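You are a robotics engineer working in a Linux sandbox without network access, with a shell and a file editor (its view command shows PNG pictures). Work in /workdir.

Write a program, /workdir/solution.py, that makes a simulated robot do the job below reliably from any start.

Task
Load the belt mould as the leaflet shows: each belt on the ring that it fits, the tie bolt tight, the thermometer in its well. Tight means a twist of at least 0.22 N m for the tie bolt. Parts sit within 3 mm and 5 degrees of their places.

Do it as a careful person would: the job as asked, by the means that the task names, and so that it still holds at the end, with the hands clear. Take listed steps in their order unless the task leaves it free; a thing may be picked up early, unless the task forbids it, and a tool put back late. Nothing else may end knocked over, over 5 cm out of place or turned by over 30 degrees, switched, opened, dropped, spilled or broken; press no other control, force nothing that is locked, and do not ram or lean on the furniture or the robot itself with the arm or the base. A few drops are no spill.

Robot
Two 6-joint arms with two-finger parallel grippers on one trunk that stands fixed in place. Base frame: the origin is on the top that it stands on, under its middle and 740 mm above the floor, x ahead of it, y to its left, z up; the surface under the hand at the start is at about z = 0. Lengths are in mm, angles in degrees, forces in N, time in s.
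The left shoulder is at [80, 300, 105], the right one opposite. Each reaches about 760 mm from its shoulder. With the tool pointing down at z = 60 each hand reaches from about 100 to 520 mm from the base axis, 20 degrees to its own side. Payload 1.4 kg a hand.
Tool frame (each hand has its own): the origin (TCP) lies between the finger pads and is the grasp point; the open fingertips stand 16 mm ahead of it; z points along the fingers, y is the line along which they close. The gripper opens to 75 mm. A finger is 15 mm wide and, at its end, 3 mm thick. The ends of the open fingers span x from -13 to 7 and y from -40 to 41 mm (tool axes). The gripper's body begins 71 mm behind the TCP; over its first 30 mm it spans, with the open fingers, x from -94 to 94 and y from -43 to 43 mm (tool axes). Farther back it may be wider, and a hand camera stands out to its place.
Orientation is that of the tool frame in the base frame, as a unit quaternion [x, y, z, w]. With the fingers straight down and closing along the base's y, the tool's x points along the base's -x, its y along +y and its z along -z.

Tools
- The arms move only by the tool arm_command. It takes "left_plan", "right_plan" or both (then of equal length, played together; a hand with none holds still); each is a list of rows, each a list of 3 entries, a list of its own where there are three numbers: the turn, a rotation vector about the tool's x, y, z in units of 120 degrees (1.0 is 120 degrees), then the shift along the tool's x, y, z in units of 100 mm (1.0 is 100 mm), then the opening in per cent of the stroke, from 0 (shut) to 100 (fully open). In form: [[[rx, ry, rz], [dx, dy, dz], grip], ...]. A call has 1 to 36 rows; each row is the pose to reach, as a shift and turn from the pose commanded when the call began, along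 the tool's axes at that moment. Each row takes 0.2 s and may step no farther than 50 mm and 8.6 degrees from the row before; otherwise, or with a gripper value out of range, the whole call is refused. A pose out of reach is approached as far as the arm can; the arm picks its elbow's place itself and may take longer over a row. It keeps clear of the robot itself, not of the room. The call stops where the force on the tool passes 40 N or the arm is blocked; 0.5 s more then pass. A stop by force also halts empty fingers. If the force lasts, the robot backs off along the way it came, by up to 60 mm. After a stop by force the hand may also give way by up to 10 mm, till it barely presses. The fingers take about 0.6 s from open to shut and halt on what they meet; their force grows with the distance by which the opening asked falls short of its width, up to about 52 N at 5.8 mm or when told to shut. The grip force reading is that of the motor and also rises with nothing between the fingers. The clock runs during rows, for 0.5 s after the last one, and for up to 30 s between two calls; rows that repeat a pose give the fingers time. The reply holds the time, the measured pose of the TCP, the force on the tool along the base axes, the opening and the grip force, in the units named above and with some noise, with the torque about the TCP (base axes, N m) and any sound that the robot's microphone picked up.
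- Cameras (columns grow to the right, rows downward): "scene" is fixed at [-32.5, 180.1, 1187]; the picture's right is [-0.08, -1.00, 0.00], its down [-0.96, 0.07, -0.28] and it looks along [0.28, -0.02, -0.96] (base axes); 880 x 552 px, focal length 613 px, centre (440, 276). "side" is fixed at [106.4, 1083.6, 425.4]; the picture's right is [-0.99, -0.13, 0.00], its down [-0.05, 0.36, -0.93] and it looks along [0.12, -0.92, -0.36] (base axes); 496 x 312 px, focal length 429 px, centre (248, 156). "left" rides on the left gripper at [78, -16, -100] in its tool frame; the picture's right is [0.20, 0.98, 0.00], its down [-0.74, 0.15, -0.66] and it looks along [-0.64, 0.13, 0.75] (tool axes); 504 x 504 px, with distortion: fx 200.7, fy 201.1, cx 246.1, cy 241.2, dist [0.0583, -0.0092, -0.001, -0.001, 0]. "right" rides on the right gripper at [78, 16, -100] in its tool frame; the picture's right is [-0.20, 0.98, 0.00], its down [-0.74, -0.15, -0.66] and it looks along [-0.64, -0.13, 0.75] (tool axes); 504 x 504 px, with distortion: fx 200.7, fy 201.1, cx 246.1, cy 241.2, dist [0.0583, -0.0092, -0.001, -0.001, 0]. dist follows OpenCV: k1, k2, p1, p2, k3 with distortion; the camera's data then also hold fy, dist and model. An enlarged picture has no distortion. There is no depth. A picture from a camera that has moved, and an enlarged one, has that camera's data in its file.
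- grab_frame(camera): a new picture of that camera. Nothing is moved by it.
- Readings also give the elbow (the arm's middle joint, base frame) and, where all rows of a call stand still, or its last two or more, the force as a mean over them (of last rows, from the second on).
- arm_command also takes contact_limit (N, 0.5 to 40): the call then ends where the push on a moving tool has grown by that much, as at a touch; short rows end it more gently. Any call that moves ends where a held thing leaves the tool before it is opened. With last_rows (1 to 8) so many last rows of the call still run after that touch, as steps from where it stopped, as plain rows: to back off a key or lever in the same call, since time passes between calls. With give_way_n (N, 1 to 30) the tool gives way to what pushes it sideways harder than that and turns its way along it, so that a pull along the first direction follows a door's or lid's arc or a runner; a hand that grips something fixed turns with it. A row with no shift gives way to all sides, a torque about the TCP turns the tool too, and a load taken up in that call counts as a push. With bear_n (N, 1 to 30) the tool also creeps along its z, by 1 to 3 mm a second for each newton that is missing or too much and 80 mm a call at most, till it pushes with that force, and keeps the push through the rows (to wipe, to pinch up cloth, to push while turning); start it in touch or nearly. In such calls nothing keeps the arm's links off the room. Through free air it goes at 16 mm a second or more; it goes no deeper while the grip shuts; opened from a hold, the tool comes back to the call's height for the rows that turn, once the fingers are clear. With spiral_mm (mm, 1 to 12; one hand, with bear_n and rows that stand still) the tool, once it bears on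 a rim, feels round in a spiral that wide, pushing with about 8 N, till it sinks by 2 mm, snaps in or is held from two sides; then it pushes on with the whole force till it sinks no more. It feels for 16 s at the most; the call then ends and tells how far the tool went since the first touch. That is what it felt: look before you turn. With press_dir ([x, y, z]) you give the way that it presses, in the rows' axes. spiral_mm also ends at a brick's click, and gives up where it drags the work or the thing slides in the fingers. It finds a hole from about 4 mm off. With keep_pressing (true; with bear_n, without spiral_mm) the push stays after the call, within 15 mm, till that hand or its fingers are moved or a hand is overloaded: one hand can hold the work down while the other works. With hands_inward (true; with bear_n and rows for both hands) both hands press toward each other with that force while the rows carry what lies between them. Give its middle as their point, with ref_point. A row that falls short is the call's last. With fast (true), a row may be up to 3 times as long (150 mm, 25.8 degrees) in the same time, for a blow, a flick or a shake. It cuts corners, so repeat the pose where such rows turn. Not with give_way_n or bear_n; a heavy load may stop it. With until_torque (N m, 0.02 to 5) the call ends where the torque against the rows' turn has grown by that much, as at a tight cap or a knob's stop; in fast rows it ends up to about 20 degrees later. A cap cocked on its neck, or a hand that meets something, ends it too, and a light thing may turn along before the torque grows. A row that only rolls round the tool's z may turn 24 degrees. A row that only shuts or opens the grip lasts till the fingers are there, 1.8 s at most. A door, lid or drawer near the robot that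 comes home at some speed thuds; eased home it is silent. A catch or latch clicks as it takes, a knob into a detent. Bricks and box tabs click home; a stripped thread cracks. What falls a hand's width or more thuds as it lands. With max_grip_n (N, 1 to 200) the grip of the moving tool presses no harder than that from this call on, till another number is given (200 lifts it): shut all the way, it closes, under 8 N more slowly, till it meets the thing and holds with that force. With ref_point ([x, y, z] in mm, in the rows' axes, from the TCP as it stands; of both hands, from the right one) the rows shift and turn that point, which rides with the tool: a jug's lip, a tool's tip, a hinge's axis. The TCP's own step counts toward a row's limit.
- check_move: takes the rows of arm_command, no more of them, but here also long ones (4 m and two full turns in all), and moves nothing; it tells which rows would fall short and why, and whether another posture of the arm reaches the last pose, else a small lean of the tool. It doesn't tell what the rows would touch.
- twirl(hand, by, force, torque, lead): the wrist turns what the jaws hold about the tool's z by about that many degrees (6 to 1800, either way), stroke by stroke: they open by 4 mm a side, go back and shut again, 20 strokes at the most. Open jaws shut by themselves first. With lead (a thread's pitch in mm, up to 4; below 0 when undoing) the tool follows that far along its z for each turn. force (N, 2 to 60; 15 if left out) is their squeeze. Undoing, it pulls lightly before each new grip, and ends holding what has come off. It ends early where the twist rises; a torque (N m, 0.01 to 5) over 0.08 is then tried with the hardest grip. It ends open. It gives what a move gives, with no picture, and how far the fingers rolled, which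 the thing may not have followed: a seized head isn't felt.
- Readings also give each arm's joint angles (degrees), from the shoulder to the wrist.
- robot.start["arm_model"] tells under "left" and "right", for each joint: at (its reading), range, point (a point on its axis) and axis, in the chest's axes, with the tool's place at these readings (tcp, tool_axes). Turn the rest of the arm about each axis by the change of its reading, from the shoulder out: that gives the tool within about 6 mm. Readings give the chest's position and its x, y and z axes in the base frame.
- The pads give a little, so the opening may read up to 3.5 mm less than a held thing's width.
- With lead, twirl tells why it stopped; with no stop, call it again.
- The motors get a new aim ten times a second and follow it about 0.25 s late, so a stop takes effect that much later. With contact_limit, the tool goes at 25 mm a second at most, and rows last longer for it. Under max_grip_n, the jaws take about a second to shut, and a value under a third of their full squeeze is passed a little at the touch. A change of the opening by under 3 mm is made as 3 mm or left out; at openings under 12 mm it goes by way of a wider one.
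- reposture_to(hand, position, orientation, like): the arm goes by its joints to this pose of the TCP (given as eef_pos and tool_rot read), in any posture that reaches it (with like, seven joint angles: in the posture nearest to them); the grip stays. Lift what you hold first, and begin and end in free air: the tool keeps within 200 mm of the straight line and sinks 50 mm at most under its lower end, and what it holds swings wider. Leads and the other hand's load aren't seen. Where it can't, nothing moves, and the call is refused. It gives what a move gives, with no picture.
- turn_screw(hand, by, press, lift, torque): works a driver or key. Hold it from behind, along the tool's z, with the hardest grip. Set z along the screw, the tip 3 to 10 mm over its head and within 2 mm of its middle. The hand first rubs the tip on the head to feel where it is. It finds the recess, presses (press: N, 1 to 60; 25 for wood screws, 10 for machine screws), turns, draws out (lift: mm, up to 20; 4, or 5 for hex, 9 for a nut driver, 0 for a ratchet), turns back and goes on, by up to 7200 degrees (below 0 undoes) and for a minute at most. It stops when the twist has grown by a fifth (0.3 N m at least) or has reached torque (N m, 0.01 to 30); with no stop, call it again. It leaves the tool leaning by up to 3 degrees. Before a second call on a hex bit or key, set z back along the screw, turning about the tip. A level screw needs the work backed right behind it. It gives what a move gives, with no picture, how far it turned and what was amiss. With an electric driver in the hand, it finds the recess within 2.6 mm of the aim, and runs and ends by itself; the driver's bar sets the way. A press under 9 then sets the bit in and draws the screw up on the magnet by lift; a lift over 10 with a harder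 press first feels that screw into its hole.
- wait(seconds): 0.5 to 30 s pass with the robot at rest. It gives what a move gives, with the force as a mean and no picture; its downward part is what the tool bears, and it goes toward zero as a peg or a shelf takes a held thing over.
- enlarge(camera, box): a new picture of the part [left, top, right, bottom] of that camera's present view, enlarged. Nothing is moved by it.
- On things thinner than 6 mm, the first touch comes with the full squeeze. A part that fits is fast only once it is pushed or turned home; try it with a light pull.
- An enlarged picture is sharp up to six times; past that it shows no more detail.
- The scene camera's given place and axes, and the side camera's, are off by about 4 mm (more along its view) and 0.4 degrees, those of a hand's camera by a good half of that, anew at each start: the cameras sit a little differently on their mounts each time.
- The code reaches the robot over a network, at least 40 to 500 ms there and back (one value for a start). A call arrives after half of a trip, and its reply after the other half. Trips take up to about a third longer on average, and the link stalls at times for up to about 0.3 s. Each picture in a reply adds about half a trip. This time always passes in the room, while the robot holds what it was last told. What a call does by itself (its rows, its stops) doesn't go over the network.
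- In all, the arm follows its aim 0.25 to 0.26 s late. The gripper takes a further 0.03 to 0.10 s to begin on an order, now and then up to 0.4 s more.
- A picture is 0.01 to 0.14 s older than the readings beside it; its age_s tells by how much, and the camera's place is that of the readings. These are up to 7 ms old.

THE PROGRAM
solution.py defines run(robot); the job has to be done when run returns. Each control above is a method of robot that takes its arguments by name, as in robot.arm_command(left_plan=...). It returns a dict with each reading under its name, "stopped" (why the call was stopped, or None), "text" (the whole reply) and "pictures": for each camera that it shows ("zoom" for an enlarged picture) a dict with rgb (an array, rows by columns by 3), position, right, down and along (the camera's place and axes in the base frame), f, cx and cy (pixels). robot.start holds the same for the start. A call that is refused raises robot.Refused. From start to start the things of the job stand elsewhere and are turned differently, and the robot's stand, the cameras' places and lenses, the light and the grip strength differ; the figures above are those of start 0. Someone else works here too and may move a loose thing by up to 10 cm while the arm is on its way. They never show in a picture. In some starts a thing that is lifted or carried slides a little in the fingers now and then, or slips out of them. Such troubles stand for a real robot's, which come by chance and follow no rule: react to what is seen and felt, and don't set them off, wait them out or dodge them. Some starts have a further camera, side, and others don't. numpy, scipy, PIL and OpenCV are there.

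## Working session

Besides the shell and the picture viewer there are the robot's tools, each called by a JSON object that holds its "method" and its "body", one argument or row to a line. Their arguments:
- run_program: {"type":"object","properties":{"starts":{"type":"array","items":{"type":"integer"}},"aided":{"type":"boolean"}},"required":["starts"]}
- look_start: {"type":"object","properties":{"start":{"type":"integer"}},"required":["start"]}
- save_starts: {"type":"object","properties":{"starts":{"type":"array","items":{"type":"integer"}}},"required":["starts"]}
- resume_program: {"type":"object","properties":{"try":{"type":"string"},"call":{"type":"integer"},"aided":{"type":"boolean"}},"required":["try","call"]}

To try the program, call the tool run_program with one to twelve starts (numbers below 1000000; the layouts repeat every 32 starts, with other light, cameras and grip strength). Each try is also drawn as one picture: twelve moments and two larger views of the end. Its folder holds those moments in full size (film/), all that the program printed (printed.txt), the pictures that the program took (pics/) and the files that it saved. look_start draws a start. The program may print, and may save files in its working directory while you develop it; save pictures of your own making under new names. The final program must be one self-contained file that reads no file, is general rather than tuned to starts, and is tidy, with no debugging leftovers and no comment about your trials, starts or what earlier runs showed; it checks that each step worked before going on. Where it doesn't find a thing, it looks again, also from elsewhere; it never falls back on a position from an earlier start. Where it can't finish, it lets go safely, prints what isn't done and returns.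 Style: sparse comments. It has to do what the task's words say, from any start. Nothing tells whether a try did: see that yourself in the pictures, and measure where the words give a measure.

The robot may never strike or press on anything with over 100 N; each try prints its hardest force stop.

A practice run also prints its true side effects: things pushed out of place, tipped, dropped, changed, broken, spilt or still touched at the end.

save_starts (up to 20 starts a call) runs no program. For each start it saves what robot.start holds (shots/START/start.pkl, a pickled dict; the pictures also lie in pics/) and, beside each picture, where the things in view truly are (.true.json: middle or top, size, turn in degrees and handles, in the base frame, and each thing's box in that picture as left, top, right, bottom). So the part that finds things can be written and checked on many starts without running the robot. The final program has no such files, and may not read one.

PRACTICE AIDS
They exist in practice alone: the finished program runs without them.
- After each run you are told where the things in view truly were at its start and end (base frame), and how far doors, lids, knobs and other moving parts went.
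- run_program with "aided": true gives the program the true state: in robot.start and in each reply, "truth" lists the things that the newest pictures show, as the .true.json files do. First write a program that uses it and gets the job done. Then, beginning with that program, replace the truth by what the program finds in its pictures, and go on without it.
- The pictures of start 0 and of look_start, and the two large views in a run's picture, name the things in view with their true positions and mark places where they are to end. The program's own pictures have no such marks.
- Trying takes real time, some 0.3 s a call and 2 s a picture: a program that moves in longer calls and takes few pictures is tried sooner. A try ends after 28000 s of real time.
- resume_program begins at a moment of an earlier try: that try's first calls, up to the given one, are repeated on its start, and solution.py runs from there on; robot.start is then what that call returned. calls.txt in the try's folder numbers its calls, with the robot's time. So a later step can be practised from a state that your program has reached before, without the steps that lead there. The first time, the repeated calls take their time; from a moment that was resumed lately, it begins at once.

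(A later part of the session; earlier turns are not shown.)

```bash
cd /workdir; ls; ls runs | tail -20; wc -l dev/p*.py
```

```text
__pycache__
dev
keep
lg
m.png
m2.png
mk
mont.py
pics
runs
shots
solution.py
start0
summ.py
vv
045_start217
045_start219
045_start220
045_start221
045_start222
046_start210
047_start206
047_start215
048_start224
048_start226
048_start227
048_start228
048_start230
048_start231
048_start234
048_start236
048_start240
048_start242
048_start247
048_start255
    88 dev/p10_geom.py
   192 dev/p20_shapes.py
   331 dev/p30_view.py
   182 dev/p35_find.py
   108 dev/p40_kin.py
   257 dev/p50_arm.py
   217 dev/p60_cell.py
   228 dev/p70_plan.py
   315 dev/p75_handle.py
    78 dev/p80_job.py
   158 dev/p85_rods.py
   174 dev/p90_run.py
  2328 total
```

```bash
cd /workdir; ls runs/048_start236 | head -50; grep -v "^see\|^settle" runs/048_start236/log.txt | cut -c1-200 | grep -E "^(>>|#)" | head -120
```

```text
calls.txt
ck_109.pkl
ck_127.pkl
ck_146.pkl
ck_164.pkl
ck_168.pkl
ck_190.pkl
ck_279.pkl
ck_379.pkl
ck_388.pkl
ck_391.pkl
ck_52.pkl
ck_72.pkl
ck_90.pkl
film
film.png
log.txt
pics
printed.txt
s014.jpg
s026.jpg
s179.jpg
s201.jpg
s213.jpg
s225.jpg
s237.jpg
s290.jpg
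s302.jpg
s314.jpg
s326.jpg
solution.py
v030.jpg
v033.jpg
v036.jpg
v039.jpg
v043.jpg
v046.jpg
v049.jpg
v052.jpg
v056.jpg
v058.jpg
v064.jpg
v068.jpg
v072.jpg
v076.jpg
v078.jpg
v084.jpg
v086.jpg
v090.jpg
v093.jpg
```

```bash
cd /workdir; cat runs/048_start236/printed.txt | cut -c1-200; grep -n -E ">>|#" runs/048_start236/log.txt | cut -c1-170 | head -120
```

```text
ring 42 was not where it had been seen
right arm: stopped in row 7 (right hand): the held thing left the tool; the commanded pose is now the measured one
ring 42 has slipped out of the hand
ring 42 is not seen in its place
right arm: held back
right arm: held back
right arm: held back
right arm: held back
ring 42 was not where it had been seen
right arm: held back
right arm: held back
right arm: held back
right arm: held back
thermometer was not where it had been seen
Not done: stack ring 42, stack belt 42, stack ring 36, stack belt 36, stack cover, stack collar, insert bolt, confirm bolt, tighten bolt, insert thermometer, confirm thermometer
1:   6 c2 >> look_from_above ['base', 'leaflet', 'ring 60', 'belt 60', 'ring 54', 'belt 54', 'ring 48', 'belt 48', 'ring 42', 'belt 42', 'ring 36', 'belt 36', 'cover', 'c
89: 203 c52 >> stack ring 60
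113: 279 c72 >> stack belt 60
137: 338 c90 >> stack ring 54
164: 404 c109 >> stack belt 54
193: 463 c127 >> stack ring 48
223: 524 c146 >> stack belt 48
252: 584 c164 >> stack ring 42
259: 596 c168 # ring 42 was not where it had been seen
260: 596 c168 >> recover ring 42 was not where it had been seen 1
262: 596 c168 >> look_from_above ['ring 42']
265: 619 c179 >> stack ring 42
274: 646 c188 # right arm: stopped in row 7 (right hand): the held thing left the tool; the commanded pose is now the measured one
275: 646 c188 >> recover right arm: stopped in row 7 (right hand): the held thing left the tool; the commanded pose is now the measured one 2
277: 648 c189 # ring 42 has slipped out of the hand
278: 648 c189 >> recover ring 42 has slipped out of the hand 3
281: 649 c190 >> look_from_above ['ring 42']
286: 740 c237 >> look_around ['ring 42']
355: 869 c273 >> look_in_place ring 42
375: 894 c279 # ring 42 is not seen in its place
376: 894 c279 >> recover ring 42 is not seen in its place 4
378: 894 c279 >> look_from_above ['ring 42']
383:1013 c326 >> look_around ['ring 42']
453:1154 c362 >> lay_aside thermometer
463:1184 c372 >> set_down right [158.7  15.4  68. ]
466:1223 c377 # right arm: held back
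467:1223 c377 >> recover right arm: held back 5
470:1227 c379 >> inspect ring 42
471:1241 c380 # right arm: held back
472:1241 c380 >> recover right arm: held back 6
474:1247 c382 >> lay_aside thermometer
475:1247 c382 >> set_down right [158.7  15.4  68. ]
478:1272 c386 # right arm: held back
479:1272 c386 >> recover right arm: held back 7
482:1275 c388 >> inspect ring 42
483:1290 c389 # right arm: held back
484:1290 c389 >> recover right arm: held back 8
487:1295 c391 >> inspect ring 42
494:1324 c397 # ring 42 was not where it had been seen
495:1324 c397 >> recover ring 42 was not where it had been seen 9
497:1325 c398 >> lay_aside thermometer
498:1326 c398 >> set_down right [158.7  15.4  68. ]
501:1353 c403 # right arm: held back
502:1353 c403 >> clear_hands
503:1353 c403 >> lay_aside thermometer
504:1353 c403 >> set_down right [158.7  15.4  68. ]
507:1369 c407 # right arm: held back
508:1369 c407 >> recover right arm: held back 1
510:1373 c409 >> clear_hands
511:1373 c409 >> lay_aside thermometer
512:1373 c409 >> set_down right [158.7  15.4  68. ]
513:1386 c410 # right arm: held back
514:1386 c410 >> recover right arm: held back 2
516:1389 c412 # right arm: held back
517:1389 c412 >> recover right arm: held back 3
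519:1392 c414 >> lay_aside thermometer
520:1393 c414 >> set_down right [158.7  15.4  70.1]
530:1428 c423 # thermometer was not where it had been seen
531:1428 c423 >> recover thermometer was not where it had been seen 4
533:1432 c424 >> clear_hands
534:1444 c426 # Not done: stack ring 42, stack belt 42, stack ring 36, stack belt 36, stack cover, stack collar, insert bolt, confirm bolt, tighten bolt, insert thermomet
```

View /workdir/runs/048_start236/film.png

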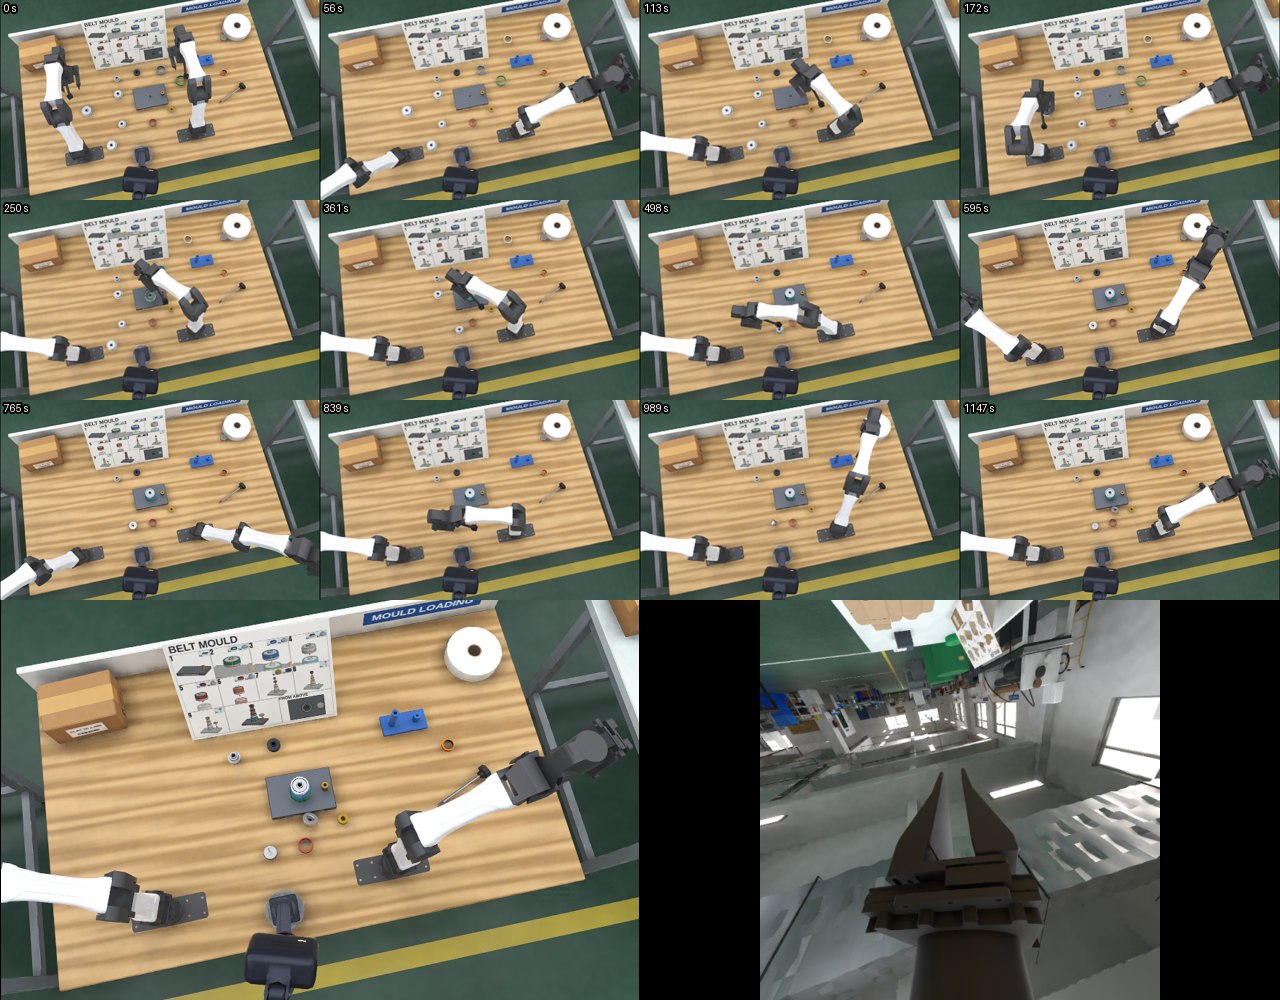

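```bash
cd /workdir; sed -n 250,290p runs/048_start236/log.txt | cut -c1-260; sed -n 450,534p runs/048_start236/log.txt | cut -c1-260
```

```text
 584 c164 belt 48 right seated True [0.5 0.2 0. ]
 584 c164 checkpoint 164
 584 c164 >> stack ring 42
 584 c164 plan ring 42 0.0s direct [0.2 0.1] stations 0
 584 c164 pick ring 42 right axis [-0.2  0.  -1. ] at [ 1.8  0.  26.7]
 591 c166   settle right 1 err [ 0.6 -0.6  0.2] 0.2 q [68. 30. 77. 67.  2.  2.] F [0.0, -0.6, -0.6] w 45.8 dr [-0.   0.   0.   0.1 -0.1 -0. ]
 593 c167    see right ring 42 no sup 0.01 sh 1.00 moved [-0.1 -0.1 -0.2] 0.0
 594 c167    see right ring 42 no sup 0.00 sh 1.00 moved [2.5 1.6 0.1] 0.0
 596 c168 survey right 0s [] missing ['ring 42']
 596 c168 # ring 42 was not where it had been seen
 596 c168 >> recover ring 42 was not where it had been seen 1
 596 c168 checkpoint 168
 596 c168 >> look_from_above ['ring 42']
 618 c179    see scene ring 42 OK sup 0.96 sh 1.00 moved [0.  0.  0.1] 0.0
 618 c179 survey scene 1s [('ring 42', array([140., -12.,  13.]))] missing []
 619 c179 >> stack ring 42
 619 c179 plan ring 42 0.0s direct [0.2 0.1] stations 0
 619 c179 pick ring 42 right axis [-0.2  0.  -1. ] at [ 1.8  0.  26.7]
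 627 c181   settle right 1 err [ 0.5 -0.5 -0.5] 0.2 q [ 71.   8. 106.  60.   2.   4.] F [-0.6, 0.9, 0.0] w 45.8 dr [-0.   0.  -0.   0.  -0.1  0. ]
 629 c182    see right ring 42 OK sup 0.92 sh 1.00 moved [0.9 0.3 0. ] 0.1
 632 c183   settle right 2 err [0.1 0.  0.1] 0.2 q [ 71.   9. 112.  53.   1.   4.] F [-1.2, -1.7, -0.5] w 45.8 dr [-0.   0.  -0.   0.1 -0.1 -0.1]
 634 c184    see right ring 42 OK sup 0.92 sh 1.00 moved [ 0.1  0.3 -0.2] 0.1
 637 c185   settle right 4 err [0.1 1.1 0.3] 0.2 q [ 71.  11. 114.  48.   2.   4.] F [1.0, 0.2, 0.8] w 45.8 dr [-0.   0.  -0.   0.1 -0.1 -0.1]
 639 c186   grip (0,) {'max_grip_n': 30} 32.9 26.1
 646 c188 # right arm: stopped in row 7 (right hand): the held thing left the tool; the commanded pose is now the measured one
 646 c188 >> recover right arm: stopped in row 7 (right hand): the held thing left the tool; the commanded pose is now the measured one 2
 648 c189   grip (0,) {} 0.0 0.0
 648 c189 # ring 42 has slipped out of the hand
 648 c189 >> recover ring 42 has slipped out of the hand 3
 649 c190   grip (20.0,) {} 19.9 0.1
 649 c190 checkpoint 190
 649 c190 >> look_from_above ['ring 42']
 669 c201 survey scene 1s [] missing ['ring 42']
 691 c213 survey scene 1s [] missing ['ring 42']
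 719 c225 survey scene 1s [] missing ['ring 42']
 740 c237 survey scene 1s [] missing ['ring 42']
 740 c237 >> look_around ['ring 42']
 749 c240   settle left 1 err [-3.8 -0.2 -0.3] 0.3 q [-78.  10.  75.  73.  -2.  -1.] F [-0.1, -1.0, 0.6] w 64.1 dr [-0.1 -0.   0.  -0.   0.1 -0.2]
 751 c241    see left fingers OK sup 0.82 sh 1.00 moved [-0. -0. -0.] 0.0
 751 c241    see left group OK sup 0.70 sh 0.78 moved [ 0.  -0.1 -0.2] 0.2
 751 c241    see left base OK sup 0.78 sh 0.69 moved [ 0.  -0.1 -0.5] 0.1
1153 c362    see right belt 36 OK sup 0.96 sh 1.00 moved [-0.2  0.1 -0.1] 0.0
1154 c362    see right ring 42 no sup 0.38 sh 0.98 moved [0.5 2.4 0. ] 0.0
1154 c362 survey right 0s [('ring 42', array([ 569., -592.,   13.]))] missing []
1154 c362 >> lay_aside thermometer
1154 c362 pick thermometer right axis [0.7 0.  0.7] at [-17.1   0.   -7.6]
1162 c364   settle right 1 err [ 0.3  0.4 -2. ] 0.3 q [-27.  48.  51.  41.  -9.  12.] F [-2.0, 0.3, -1.3] w 16.1 dr [-0.   0.1 -0.   0.2 -0.1  0. ]
1165 c365    see right thermometer OK sup 0.91 sh 0.46 moved [-0.5  0.1  1. ] 0.2
1168 c366   settle right 2 err [-0.4  0.8 -3.2] 0.2 q [-27.  47.  59.  33.  -8.  12.] F [-0.8, 0.1, -0.1] w 16.1 dr [-0.   0.1  0.  -0.  -0.   0. ]
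1170 c367    see right thermometer OK sup 0.92 sh 0.39 moved [-0.8  0.   0.1] 0.2
1174 c368   settle right 4 err [-0.1 -0.1  1.5] 0.2 q [-28.  48.  63.  29.  -8.  12.] F [1.2, -0.6, 0.7] w 16.1 dr [-0.   0.1  0.  -0.  -0.   0. ]
1177 c369   settle right 1 err [-0.3  0.   1.2] 0.0 q [-28.  48.  62.  29.  -8.  12.] F [-2.1, 0.2, -0.2] w 16.1 dr [-0.   0.1  0.  -0.  -0.   0. ]
1180 c370   grip (0,) {'max_grip_n': 35} 2.9 32.4
1184 c372    see right thermometer OK sup 0.73 sh 0.91 moved [-1.5  1.   1. ] 0.3
1184 c372 >> set_down right [158.7  15.4  68. ]
1213 c375   settle right 1 err [0.5 0.7 1. ] 0.4 q [ 70. -14. 138.  15.   2.   3.] F [0.7, 1.3, 0.9] w 2.9 dr [ 0.  -0.1  0.  -0.2 -0.1 -0.1]
1215 c376    see right thermometer OK sup 0.79 sh 0.92 moved [-0.1 -0.3  0.2] 0.3
1223 c377 # right arm: held back
1223 c377 >> recover right arm: held back 5
1224 c378   grip (0,) {} 2.9 32.8
1227 c379 checkpoint 379
1227 c379 >> inspect ring 42
1241 c380 # right arm: held back
1241 c380 >> recover right arm: held back 6
1244 c381   grip (0,) {} 2.9 32.9
1247 c382 >> lay_aside thermometer
1247 c382 >> set_down right [158.7  15.4  68. ]
1263 c384   settle right 1 err [2.8 2.  0.8] 1.1 q [ 62. -12. 135.  18.  21. -17.] F [-0.3, 1.0, 1.3] w 2.9 dr [ 0.  -0.  -0.  -0.1  0.  -0. ]
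1265 c385    see right thermometer OK sup 0.81 sh 0.92 moved [-0.1 -0.6  0. ] 1.3
1272 c386 # right arm: held back
1272 c386 >> recover right arm: held back 7
1273 c387   grip (0,) {} 2.9 33.7
1275 c388 checkpoint 388
1275 c388 >> inspect ring 42
1290 c389 # right arm: held back
1290 c389 >> recover right arm: held back 8
1292 c390   grip (0,) {} 2.9 33.3
1295 c391 checkpoint 391
1295 c391 >> inspect ring 42
1317 c394   settle right 1 err [-2.5 -1.9 -0.4] 1.2 q [-29.   6. 117.   7.   0.   4.] F [-2.2, 1.5, -0.7] w 2.9 dr [-0.  -0.  -0.   0.   0.   0.1]
1320 c395    see right fingers OK sup 0.88 sh 1.00 moved [-0.  -0.  -0.1] 0.0
1320 c395    see right ring 42 no sup 0.75 sh 0.09 moved [ -2.5 -20.3   0.2] 0.0
1322 c396    see right ring 42 no sup 0.68 sh 0.14 moved [ -7.1 -23.5   0.1] 0.1
1322 c396    see right ring 42 no sup 0.61 sh 0.14 moved [ -8.5 -21.9   0.9] 0.3
1324 c397 survey right 0s [] missing ['ring 42']
1324 c397 # ring 42 was not where it had been seen
1324 c397 >> recover ring 42 was not where it had been seen 9
1325 c398   grip (0,) {} 2.9 33.1
1325 c398 >> lay_aside thermometer
1326 c398 >> set_down right [158.7  15.4  68. ]
1345 c401   settle right 1 err [2.3 3.4 3.1] 1.2 q [ 54.   4. 116.  48.  46. -67.] F [-0.7, -0.7, 1.9] w 2.9 dr [-0.  -0.1 -0.1 -0.3  0.  -0.1]
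1347 c402    see right thermometer OK sup 0.75 sh 0.93 moved [-0.1  0.1 -2.5] 0.6
1353 c403 # right arm: held back
1353 c403 >> clear_hands
1353 c403 >> lay_aside thermometer
1353 c403 >> set_down right [158.7  15.4  68. ]
1360 c405   settle right 1 err [ 0.8 11.2 -1.8] 3.1 q [ 55.   5. 116.  46.  47. -67.] F [-1.7, -0.3, 7.0] w 2.9 dr [ 0.  -0.  -0.  -0.1  0.  -0. ]
1362 c406    see right thermometer OK sup 0.76 sh 0.93 moved [ 1.2 -1.2  0.1] 4.6
1369 c407 # right arm: held back
1369 c407 >> recover right arm: held back 1
1371 c408   grip (0,) {} 2.9 33.6
1373 c409 >> clear_hands
1373 c409 >> lay_aside thermometer
1373 c409 >> set_down right [158.7  15.4  68. ]
1386 c410 # right arm: held back
1386 c410 >> recover right arm: held back 2
1387 c411   grip (0,) {} 2.9 32.9
1389 c412 # right arm: held back
1389 c412 >> recover right arm: held back 3
1390 c413   grip (0,) {} 2.9 33.5
1392 c414 >> lay_aside thermometer
1393 c414 >> set_down right [158.7  15.4  70.1]
1409 c417   settle right 1 err [1.3 2.  5.5] 0.9 q [ 55.  19.  95.  78.  45. -92.] F [-1.3, -1.0, -0.5] w 2.9 dr [ 0. -0. -0. -0. -0. -0.]
1411 c418    see right thermometer OK sup 0.75 sh 0.93 moved [-2.1  1.3  0.4] 7.3
1418 c419   settle right 7 err [1.2 0.3 0.4] 0.2 q [ 58.  19. 100.  70.  38. -88.] F [0.5, 1.2, -0.2] w 2.9 dr [ 0. -0. -0. -0. -0. -0.]
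1419 c420   grip (15.8,) {} 15.8 0.1
1422 c421   settle right 5 err [0.8 0.2 0.9] 0.5 q [ 58.  18.  91.  80.  38. -88.] F [0.9, 1.3, -0.2] w 15.8 dr [-0.  -0.  -0.  -0.   0.1 -0.1]
1423 c422    see right thermometer no sup 0.32 sh 1.00 moved [ 2.4 -0.9 -0.9] 0.2
1424 c422    see right thermometer no sup 0.32 sh 1.00 moved [ 2.4 -0.9 -0.9] 0.2
1428 c423    see right thermometer OK sup 0.79 sh 1.00 moved [ 0.2 -0.1  0.2] 0.1
1428 c423 survey right 2s [('thermometer', array([163.,   7.,  34.]))] missing ['ring 42']
1428 c423 # thermometer was not where it had been seen
1428 c423 >> recover thermometer was not where it had been seen 4
1432 c424   settle right 5 err [ 0.6 -0.5  1.3] 0.3 q [ 57.  18.  86.  86.  38. -88.] F [0.4, 0.9, -1.2] w 15.8 dr [-0.  -0.  -0.  -0.   0.1 -0.1]
1432 c424 >> clear_hands
1444 c426 # Not done: stack ring 42, stack belt 42, stack ring 36, stack belt 36, stack cover, stack collar, insert bolt, confirm bolt, tighten bolt, insert thermometer, confirm thermometer
```

```bash
cd /workdir; cat dev/p10_geom.py dev/p20_shapes.py dev/p35_find.py
```

```text
"""Loads the belt mould: rings with their belts, cover, collar, tie bolt, thermometer."""
from copy import copy

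import cv2
import numpy as np
from scipy import fft
from scipy.sparse.csgraph import dijkstra
from scipy.spatial import ConvexHull
from scipy.spatial.distance import cdist
from scipy.spatial.transform import Rotation

UP = np.array([0.0, 0.0, 1.0])
inv = np.linalg.inv
norm = np.linalg.norm


# ---------------------------------------------------------------- geometry

def rx(a):
    c, s = np.cos(np.radians(a)), np.sin(np.radians(a))
    return np.array([[1, 0, 0], [0, c, -s], [0, s, c]])


def ry(a):
    c, s = np.cos(np.radians(a)), np.sin(np.radians(a))
    return np.array([[c, 0, s], [0, 1, 0], [-s, 0, c]])


def rz(a):
    c, s = np.cos(np.radians(a)), np.sin(np.radians(a))
    return np.array([[c, -s, 0], [s, c, 0], [0, 0, 1]])


def rot(vector):
    return Rotation.from_rotvec(vector, degrees=True).as_matrix()


def rotvec(R):
    return Rotation.from_matrix(R).as_rotvec(degrees=True)


def pose(R=np.eye(3), p=(0, 0, 0)):
    T = np.eye(4)
    T[:3, :3], T[:3, 3] = R, p
    return T


def shift(x=0.0, y=0.0, z=0.0):
    return pose(p=(x, y, z))


def apply(T, points):
    return np.asarray(points) @ T[:3, :3].T + T[:3, 3]


def about(R, point):
    return pose(R, point - R @ point)


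def unit(v):
    v = np.asarray(v, float)
    return v / np.maximum(norm(v, axis=-1, keepdims=True), 1e-12)


def angle(a, b):
    return np.degrees(np.arccos(np.clip(unit(a) @ unit(b), -1, 1)))


def bearing(v):
    return np.degrees(np.arctan2(v[1], v[0]))


def swing(a, b):
    """The least rotation that takes direction a to direction b."""
    axis = np.cross(a, b)
    if norm(axis) < 1e-9:
        axis = np.cross(a, [0.6, 0.8, 0.01])
    return rot(unit(axis) * angle(a, b))


def blend(A, B, t):
    R = A[:3, :3] @ rot(rotvec(A[:3, :3].T @ B[:3, :3]) * t)
    return pose(R, A[:3, 3] + (B[:3, 3] - A[:3, 3]) * t)


def gap(A, B):
    return norm(A[:3, 3] - B[:3, 3]), norm(rotvec(A[:3, :3].T @ B[:3, :3]))



# ---------------------------------------------------------------- shapes
# Each shape gives its edges, what it hides from an eye, and its distance from points.
# An edge point is (place, tangent, radius); a slender shaft gives its middle line and its radius.

def columns(*values):
    return np.stack(np.broadcast_arrays(*values), -1)


class Lathe:
    """A solid of revolution about z, from its outline of (radius, height)."""

    def __init__(self, outline, faint=()):
        self.outline = np.array(outline, float)
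        self.faint = faint
        self.radius, self.top = self.outline.max(0)
        self.foot = self.outline[:, 1].min()
        self.centre = np.array([0, 0, (self.top + self.foot) / 2])
        self.bound = np.hypot(self.radius, (self.top - self.foot) / 2)
        size = ((self.top - self.foot) * 10 + 5, self.radius * 10 + 5)
        section = np.zeros(np.int32(size), np.uint8)
        cv2.fillPoly(section, [np.int32(np.round((self.outline - [0, self.foot]) * 10 + [0, 2]))], 1)
        self.section = cv2.erode(section, np.ones((3, 3), np.uint8)) > 0

    def inside(self, p):
        r = np.clip(np.hypot(p[..., 0], p[..., 1]) * 10 + 0.5, 0, self.section.shape[1] - 1)
        z = np.clip((p[..., 2] - self.foot) * 10 + 2.5, 0, self.section.shape[0] - 1)
        return self.section[z.astype(int), r.astype(int)]

    def hides(self, points, eye):
        ray = unit(eye - points)
        along = ((self.centre - points) * ray).sum(1)
        half = self.bound ** 2 - norm(points + along[:, None] * ray - self.centre, axis=1) ** 2
        half = np.sqrt(np.maximum(half, 0))
        near, far = np.maximum(along - half, 0.3), np.minimum(along + half, norm(eye - points, axis=1))
        hidden = np.zeros(len(points), bool)
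        i = np.flatnonzero(far > near)
        t = near[i, None] + (far - near)[i, None] * np.linspace(0, 1, 48) ** 1.7
        hidden[i] = self.inside(points[i, None] + t[..., None] * ray[i, None]).any(1)
        return hidden

    def edges(self, eye, step):
        found = []
        facing, away = np.arctan2(eye[1], eye[0]), np.hypot(eye[0], eye[1])
        for i, (r, z) in enumerate(self.outline):
            if r > 0 and i not in self.faint:
                a = facing + np.linspace(0, 2 * np.pi, max(12, int(2 * np.pi * r / step)), endpoint=False)
                found.append(columns(r * np.cos(a), r * np.sin(a), z, -np.sin(a), np.cos(a), 0, 0))
            r2, z2 = self.outline[(i + 1) % len(self.outline)]
            if r == r2 and z2 - z > 2 and 0 < r < away:
                slender = z2 - z > 15 * r
                h = np.linspace(z, z2, max(2, int((z2 - z) / step * (1 + slender))) + 2)[1:-1]
                for a in [facing] if slender else facing + np.arccos(r / away) * np.array([1, -1]):
                    lift = slender * r * (eye[2] - h) / away
                    found.append(columns(r * np.cos(a), r * np.sin(a), h + lift, 0, 0, 1, r * slender))
        return np.vstack(found)

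    def distance(self, p):
        side = np.roll(self.outline, -1, 0) - self.outline
        d = np.stack([np.hypot(p[:, 0], p[:, 1]), p[:, 2]], -1)[:, None] - self.outline
        t = np.clip((d * side).sum(-1) / (side ** 2).sum(-1), 0, 1)
        return norm(d - t[..., None] * side, axis=-1).min(1) * np.where(self.inside(p), -1, 1)


class Hull:
    """A convex solid; its edges are those of the given chains of corners."""

    def __init__(self, corners, chains=()):
        corners = np.array(corners, float)
        self.planes = np.unique(ConvexHull(corners).equations.round(5), axis=0)
        self.lines = [(corners[i], corners[j]) for chain in chains for i, j in zip(chain, chain[1:])]
        self.centre = (corners.min(0) + corners.max(0)) / 2
        self.bound = norm(corners - self.centre, axis=1).max()

    def hides(self, points, eye):
        depth = points @ self.planes[:, :3].T + self.planes[:, 3] + 0.15
        rate = (eye - points) @ self.planes[:, :3].T + 1e-9
        enter = np.where(rate < 0, -depth / rate, 0).max(1, initial=0)
        leave = np.where(rate > 0, -depth / rate, 1).min(1, initial=1)
        return leave > enter

    def edges(self, eye, step):
        found = []
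        for a, b in self.lines:
            t = np.linspace(0.06, 0.94, max(3, int(norm(b - a) / step / 1.5)))
            found.append(columns(*(a + np.outer(t, b - a)).T, *unit(b - a), 0))
        return np.vstack(found)

    def distance(self, p):
        return (p @ self.planes[:, :3].T + self.planes[:, 3]).max(1)


def block(length, width, height, bevel):
    """A box that stands on z = 0, with a bevel round its top."""
    levels = [(bevel, height), (0, height - bevel), (0, min(bevel, 1.0))]
    corners = [(i * (length / 2 - inset), j * (width / 2 - inset), z)
               for inset, z in levels for i, j in ((1, 1), (-1, 1), (-1, -1), (1, -1))]
    return Hull(corners, [(k, k + 1, k + 2, k + 3, k) for k in (0, 4, 8)])


class Body:
    """Shapes fixed to one another."""

    def __init__(self, *members):
        members = [m if isinstance(m, tuple) else (m, np.eye(4)) for m in members]
        self.members = [(shape, T, inv(T)) for shape, T in members]
        centres = np.array([apply(T, shape.centre) for shape, T in members])
        bounds = np.array([shape.bound for shape, _ in members])
        self.centre = centres[bounds.argmax()]
        self.bound = (norm(centres - self.centre, axis=1) + bounds).max()

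    def hides(self, points, eye):
        return np.any([shape.hides(apply(back, points), apply(back, eye)) for shape, _, back in self.members], 0)

    def edges(self, eye, step):
        found = [(shape.edges(apply(back, eye), step), T) for shape, T, back in self.members]
        return np.vstack([np.c_[apply(T, e[:, :3]), e[:, 3:6] @ T[:3, :3].T, e[:, 6]] for e, T in found])

    def distance(self, p):
        return np.min([shape.distance(apply(back, p)) for shape, _, back in self.members], 0)


class Balls:
    """A cluster of balls, as it stands for an arm."""

    def __init__(self, centres, radii):
        self.centres, self.radii = centres, radii
        self.centre = centres.mean(0)
        self.bound = (norm(centres - self.centre, axis=1) + radii).max()

    def hides(self, points, eye):
        far = norm(points - eye, axis=1, keepdims=True)
        along = np.clip((points - eye) / far @ (self.centres - eye).T, 0, far)
        return (norm(self.centres - eye, axis=1) ** 2 - along ** 2 < self.radii ** 2).any(1)

    def distance(self, p):
        return (cdist(p, self.centres) - self.radii).min(1)


def post(radius, foot, top):
    return Lathe([(0, foot), (radius, foot), (radius, top), (0, top)])


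def spigot(z):
    return [(9, z), (9, z + 3.2), (7.4, z + 5), (6.25, z + 5), (4.75, z + 3)]


def ring(size):
    r = size / 2
    return Lathe([(4.75, 0), (r, 0.5), (r, 8), (r - 4, 8), (r - 4, 18.75), (r - 5.57, 21)] + spigot(21),
                 faint=(0, 3, 6))


def belt(size):
    return Lathe([(size / 2 - 3.3, 0), (size / 2, 0), (size / 2, 12), (size / 2 - 3.3, 12)])


def well(radius, foot, top, hole):
    return Lathe([(radius, foot), (radius, top - 1), (radius - 1, top), (hole + 2, top), (hole, top - 3),
                  (hole, foot)], faint=(5,))


WELL_AT = np.array([68.0, 0.0, 48.0])
COVER = Lathe([(4.75, 0), (19, 0.3), (19, 12.9), (18, 14)] + spigot(14), faint=(0, 4))
COLLAR = Lathe([(4.75, 0), (14, 0.4), (14, 16), (6.75, 16), (4.75, 14)], faint=(0,))
BASE = Body(block(180, 120, 18, 2), Lathe([(4.75, 18)] + spigot(18), faint=(0,)),
            (well(10, 18, 48, 2.5), shift(WELL_AT[0])))
HOLDER = Body(block(130, 60, 12, 1.5), (well(10, 12, 90, 4.75), shift(-35)), (well(10, 12, 42, 2.5), shift(36)))
LEAFLET = Hull([(x, y, z) for y, z in ((-96, 0), (53, 265), (96, 0)) for x in (-210, 210)], [(0, 1, 3, 2, 0)])
ROLL = post(80, 0, 40)
BOARD = Hull([(x, y, z) for x in (-900, 900) for y in (105, 300) for z in (0, 150)])
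BOXES = Hull([(x, y, z) for x in (-750, -400) for y in (-75, 110) for z in (0, 105)])
PEDESTAL = Hull([(x, y, z) for x in (-41, 41) for y in (-106, 106) for z in (-20, 64)])
MAST = Lathe([(0, 0), (58, 0), (58, 45), (38, 70), (38, 600), (0, 600)])
# The bolt and the thermometer have their origin at the tip and their z towards the head.
BOLT = Lathe([(0, 0), (2.8, 0), (4, 2.5), (4, 144), (10, 144), (11, 145), (11, 154), (18.7, 154), (18.7, 168.3),
              (14.5, 168.3), (14.5, 170), (0, 170)], faint=(1, 2, 3, 4, 6, 9))
THERMOMETER = Lathe([(0, 0), (1.9, 3), (1.9, 50.5), (5.5, 50.5), (5.5, 55.5), (17.5, 55.5), (19, 57), (19, 68),
                     (0, 68)], faint=(1, 2, 4))
FINGER = Hull([(-33.4, 0.7, -18.8), (-6.5, -0.4, 12.1), (5, 0.2, 14.5), (5.9, 2.6, 13.8), (6.2, 7.3, -13.5),
               (6.5, 0, -13), (6.5, 0, -45), (-55, 0, -45), (-6, 2.6, 12), (-55, 12, -45), (6.3, 12, -30)],
              [(0, 1, 2, 3, 4)])
FINGER_ROOT = Hull([(6.2, 7.3, -13.5), (6.5, 24.5, -55), (6.5, 0, -13.5), (6.5, 0, -71), (6.5, 27, -66),
                    (-33, 0, -19), (-78, 0, -71), (-78, 26, -66), (-33, 7, -19)], [(0, 1)])
PALM = Hull([(x, y, z) for x in (-94, -12) for y in (-52, 52) for z in (-60, -200)])


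def fingers(opening):
    mirror = pose(np.diag([1.0, -1.0, 1.0]))
    return Body(*[(shape, M @ shift(0, opening / 2))
                  for shape in (FINGER, FINGER_ROOT) for M in (np.eye(4), mirror)])


# ---------------------------------------------------------------- finding things

SIZES = (60, 54, 48, 42, 36)
ROUND = {f'{kind} {size}': make(size) for size in SIZES for kind, make in (('ring', ring), ('belt', belt))}
ROUND.update(cover=COVER, collar=COLLAR)
SHAPES = dict(ROUND, base=BASE, holder=HOLDER, bolt=BOLT, thermometer=THERMOMETER, leaflet=LEAFLET, roll=ROLL)
RODS = ('bolt', 'thermometer')
ON_DIAL = pose(rx(180), (0, 0, 68))
ON_TABLE = freedom((5, 5, 0))

# Where to look (radius, height) and the ranges of lightness, chroma and hue to be seen there.
PAINTS = {f'ring {size}': ((size / 4 + 2, 21), (45, 101), (0, 20), None) for size in SIZES}
PAINTS.update({'belt 60': ((28.4, 12), (20, 95), (22, 130), (120, 175)),
               'belt 54': ((25.4, 12), (20, 95), (18, 130), (220, 300)),
               'belt 48': ((22.4, 12), (50, 101), (0, 24), None),
               'belt 42': ((19.4, 12), (15, 85), (30, 130), (10, 52)),
               'belt 36': ((16.4, 12), (35, 95), (40, 130), (45, 80)),
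               'cover': ((14, 14), (0, 62), (0, 20), None),
               'collar': ((10, 16), (35, 101), (32, 130), (65, 105)),
               'bolt': ((17, 162), (0, 45), (0, 22), None),
               'thermometer': ((12, 56), (25, 101), (0, 28), None),
               'base': ((40, 18), (10, 80), (0, 20), None),
               'holder': ((20, 12), (15, 90), (20, 130), (235, 310)),
               'roll': ((50, 40), (60, 101), (0, 20), None)})


def colourful(lab):
    """True on the wooden top and other coloured things, false on paper, metal and the robot."""
    light, chroma, _ = shades(lab)
    return (chroma > 0.23 * (light + 16)) & (light > 22)


def painted(view, name, T):
    (radius, z), *ranges = PAINTS[name]
    a = np.linspace(0, 2 * np.pi, 24, endpoint=False)
    points = apply(T, np.c_[radius * np.cos(a), radius * np.sin(a), np.full(24, z)])
    values = shades(view.colours(view.project(points))[view.shows(points)])
    right = np.all([(span[0] <= v) & (v <= span[1]) for v, span in zip(values, ranges) if span], 0)
    return right.sum() > 0.4 * len(right)


def merit(name, fit):
    """How well a fit stands for the named thing: by its edges, its colour and the table round it."""
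    view = fit.view
    contour = Contour(view, fit.shape, fit.T, most=150)
    if len(contour.px) < 8:
        return 0.0
    aside = contour.normals * (1.5 + 3 * view.scale(fit.T[:3, 3]) + contour.radii)[:, None]
    px = np.vstack([contour.px + aside, contour.px - aside])
    points = view.ground(px, -1.0)
    around = px[view.shows(points, [(fit.shape, fit.T)])]
    table = colourful(view.colours(around)).mean() if len(around) else 0
    shaft = (np.abs(contour.offsets(3)) < 2)[contour.radii > 0]
    doubts = min(1, 0.45 + 0.65 * table), 1 if painted(view, name, fit.T) else 0.6, (shaft.sum() + 4) / (len(shaft) + 4)
    return fit.support * fit.share ** 0.3 * np.prod(doubts)


def circle(radius):
    outward = np.exp(2j * np.pi * np.arange(60) / 60)
    return radius * outward, outward


def strokes(*lines):
    """Points and outward normals (as complex numbers) of clockwise lines (x, y, x, y), mirrored in x."""
    parts = [np.linspace(a + 1j * b, c + 1j * d, int(np.hypot(c - a, d - b) / 2.5) + 2) for a, b, c, d in lines]
    points = np.concatenate(parts)
    outward = np.concatenate([1j * np.exp(1j * np.angle(np.gradient(p))) for p in parts])
    return np.r_[points, points.conj()], np.r_[outward, outward.conj()]


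def rectangle(length, width):
    x, y = length / 2, width / 2
    return strokes((-x, 0, -x, y), (-x, y, x, y), (x, y, x, 0))


def lying(middle, height, incline):
    """The pose of a rod that lies along x, given a point of its axis and how its head is raised."""
    return shift(z=height) @ pose(ry(90 - incline)) @ shift(z=-middle)


PLATES = {'base': rectangle(178, 118), 'holder': rectangle(129, 59)}
# The outline of a lying rod, the steps in which to turn it, its ways to lie, and how far out its head is.
LYING = {'bolt': (strokes((-80, 3.2, 55, 3.2), (68, 8, 68, 18), (70, 19, 84, 19), (85, 18, 85, 0)), 4,
                  [lying(85, 12, 6), lying(85, 18, 9), lying(85, 17, 1)], 76),
         'thermometer': (strokes((-30, 1.9, 12, 1.9), (20, 6, 20, 18), (22, 19, 33, 19), (35, 18, 35, 0)), 10,
                         [lying(34, 12, 19), lying(34, 20, 0), lying(34, 16, 10)], 26)}


def rod_freedom(T, reach=4.0, turn=6.0):
    along = unit(T[:3, 2] * [1, 1, 0])
    return freedom((reach, reach, 3), (0, turn, turn), np.c_[along, np.cross(UP, along), UP])


class Search:
    """Seeks things in a view by their outlines, with the view laid out flat on the table."""

    def __init__(self, view, low=(-150, -800), high=(860, 800)):
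        self.view, self.low = view, np.array(low, float)
        x, y = np.meshgrid(np.arange(low[0], high[0], 4.0), np.arange(low[1], high[1], 4.0))
        self.points = np.stack([x + 1.5, y + 1.5, np.full_like(x, 13)], -1)
        px = cv2.resize(view.project(self.points).astype(np.float32), None, fx=4, fy=4)
        flat = cv2.remap(view.rgb, px, None, cv2.INTER_LINEAR, borderMode=cv2.BORDER_REPLICATE)
        table = cv2.GaussianBlur(colourful(lab_of(flat)).astype(np.float32), (0, 0), 0.8)
        self.layers = {}
        for level, cell, blur in (('fine', 2, 1.6), ('coarse', 4, 4.0), ('steel', 2, 2.0)):
            field = Edges(flat, level == 'steel').oriented(blur)[::cell, ::cell] @ np.complex64([1, 1j])
            self.layers[level] = cell, np.array([field / np.maximum(np.abs(field), 1), table[::cell, ::cell] - 0.5])

    def blank_out(self):
        """Leaves out what is hidden by the things known so far."""
        seen = self.view.shows(self.points.reshape(-1, 3)).reshape(self.points.shape[:2])
        seen, self.levels = cv2.erode(seen.astype(np.float32), np.ones((3, 3))), {}
        for level, (cell, layers) in self.layers.items():
            mask = cv2.resize(seen, None, fx=4 / cell, fy=4 / cell)
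            self.levels[level] = cell, fft.fft2(layers * mask, [fft.next_fast_len(n + 100 // cell) for n in mask.shape])
        radii = np.arange(12.5, 31, 1.5)
        self.circles = [(T, radii[i]) for T, i in self.matches([circle(r) for r in radii], [0], 'fine', 50, 12)]

    def matches(self, outlines, yaws, level, most, apart, grey=False):
        """The best places (pose, number of the outline) of any of the outlines."""
        cell, spectra = self.levels[level]
        best, which = np.zeros(spectra.shape[1:], np.float32), np.zeros(spectra.shape[1:], int)
        trials = [(i, yaw) for i in range(len(outlines)) for yaw in yaws]
        for k, (i, yaw) in enumerate(trials):
            points, outward = np.array(outlines[i]) * np.exp(1j * np.radians(yaw))
            kernel = np.zeros(spectra.shape, np.complex64)
            for layer, offset, weight in ((0, 0, outward ** 2), (1, 3 * cell, 0.4), (1, -cell, -0.6 * grey)):
                at = (points + offset * outward) / cell
                np.add.at(kernel[layer], (np.rint(at.imag).astype(int), np.rint(at.real).astype(int)), weight)
            score = fft.ifft2((spectra * fft.fft2(kernel).conj()).sum(0)).real / len(points)
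            which[score > best] = k
            best = np.maximum(best, score)
        found = []
        while len(found) < most and best.max() > 0.3:
            row, column = np.unravel_index(best.argmax(), best.shape)
            i, yaw = trials[which[row, column]]
            found.append((pose(rz(yaw), (*(self.low + [column * cell, row * cell]), 0)), i))
            cv2.circle(best, (int(column), int(row)), int(apart / cell), 0, -1)
        return found

    def glance(self, name, T, span):
        """A quick match of a thing near the pose T: its score and its pose."""
        shape = SHAPES[name]
        middle = apply(T, shape.centre)
        view = self.view.part(middle, max(shape.bound, 35) + span, name == 'bolt')
        contour = Contour(view, shape, T, most=80)
        if contour.share < 0.4:
            return 0.0, T
        offsets = np.mgrid[-span:span + 1:1.25, -span:span + 1:1.25, 0:1].reshape(3, -1).T
        steps = view.project(middle + offsets) - view.project(middle)
        scores = contour.scores(contour.px + steps[:, None], max(1.3, round(view.scale(middle))))
        T = shift(*offsets[scores.argmax()]) @ T
        return scores.max() * (1 if painted(view, name, T) else 0.5), T

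    def guesses(self, name):
        """Groups of rough poses of a thing: (poses, their freedom, how far off, how many to try)."""
        if name in ROUND or name == 'thermometer':
            rest = ON_DIAL if name == 'thermometer' else np.eye(4)
            yield [T @ rest for T, radius in self.circles if -7.5 < radius - SHAPES[name].radius < 4], ON_TABLE, 10, 3
        if name in PLATES:
            places = self.matches([PLATES[name]], range(0, 180, 5), 'coarse', 6, 25, grey=name == 'base')
            poses = [T @ pose(rz(yaw)) for T, _ in places for yaw in (-2, 0, 2, 178, 180, 182)]
            yield poses, freedom((4, 4, 0), (0, 0, 2.5)), 8, 6
        if name == 'roll':
            yield [T for T, _ in self.matches([circle(82)], [0], 'coarse', 4, 30)], ON_TABLE, 28, 2
        if name in RODS:
            outline, step, rests, head = LYING[name]
            for T, _ in self.matches([outline], range(0, 360, step), 'steel', 5, 15, grey=True):
                yield [T @ pose(rz(yaw)) @ rest for yaw in (0, 180) for rest in rests], None, 10, 2
            for T, _ in self.matches([circle(12), circle(17)], [0], 'coarse', 3, 25, grey=True):
                yield [T @ pose(rz(yaw)) @ shift(-head) @ rests[0] for yaw in range(0, 360, step)], None, 10, 2

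    def candidates(self, name, allowed):
        """Poses that the named thing may have, each with its merit."""
        for poses, free, span, count in self.guesses(name):
            glances = sorted((self.glance(name, T, span) for T in poses if allowed(name, T)), key=lambda g: -g[0])
            for T in [T for score, T in glances[:count] if score > 0.15]:
                moves = rod_freedom(T) if free is None else free
                fit = Fit(self.view, SHAPES[name], T, moves, name == 'bolt', search=name in RODS)
                yield merit(name, fit), fit.T
```

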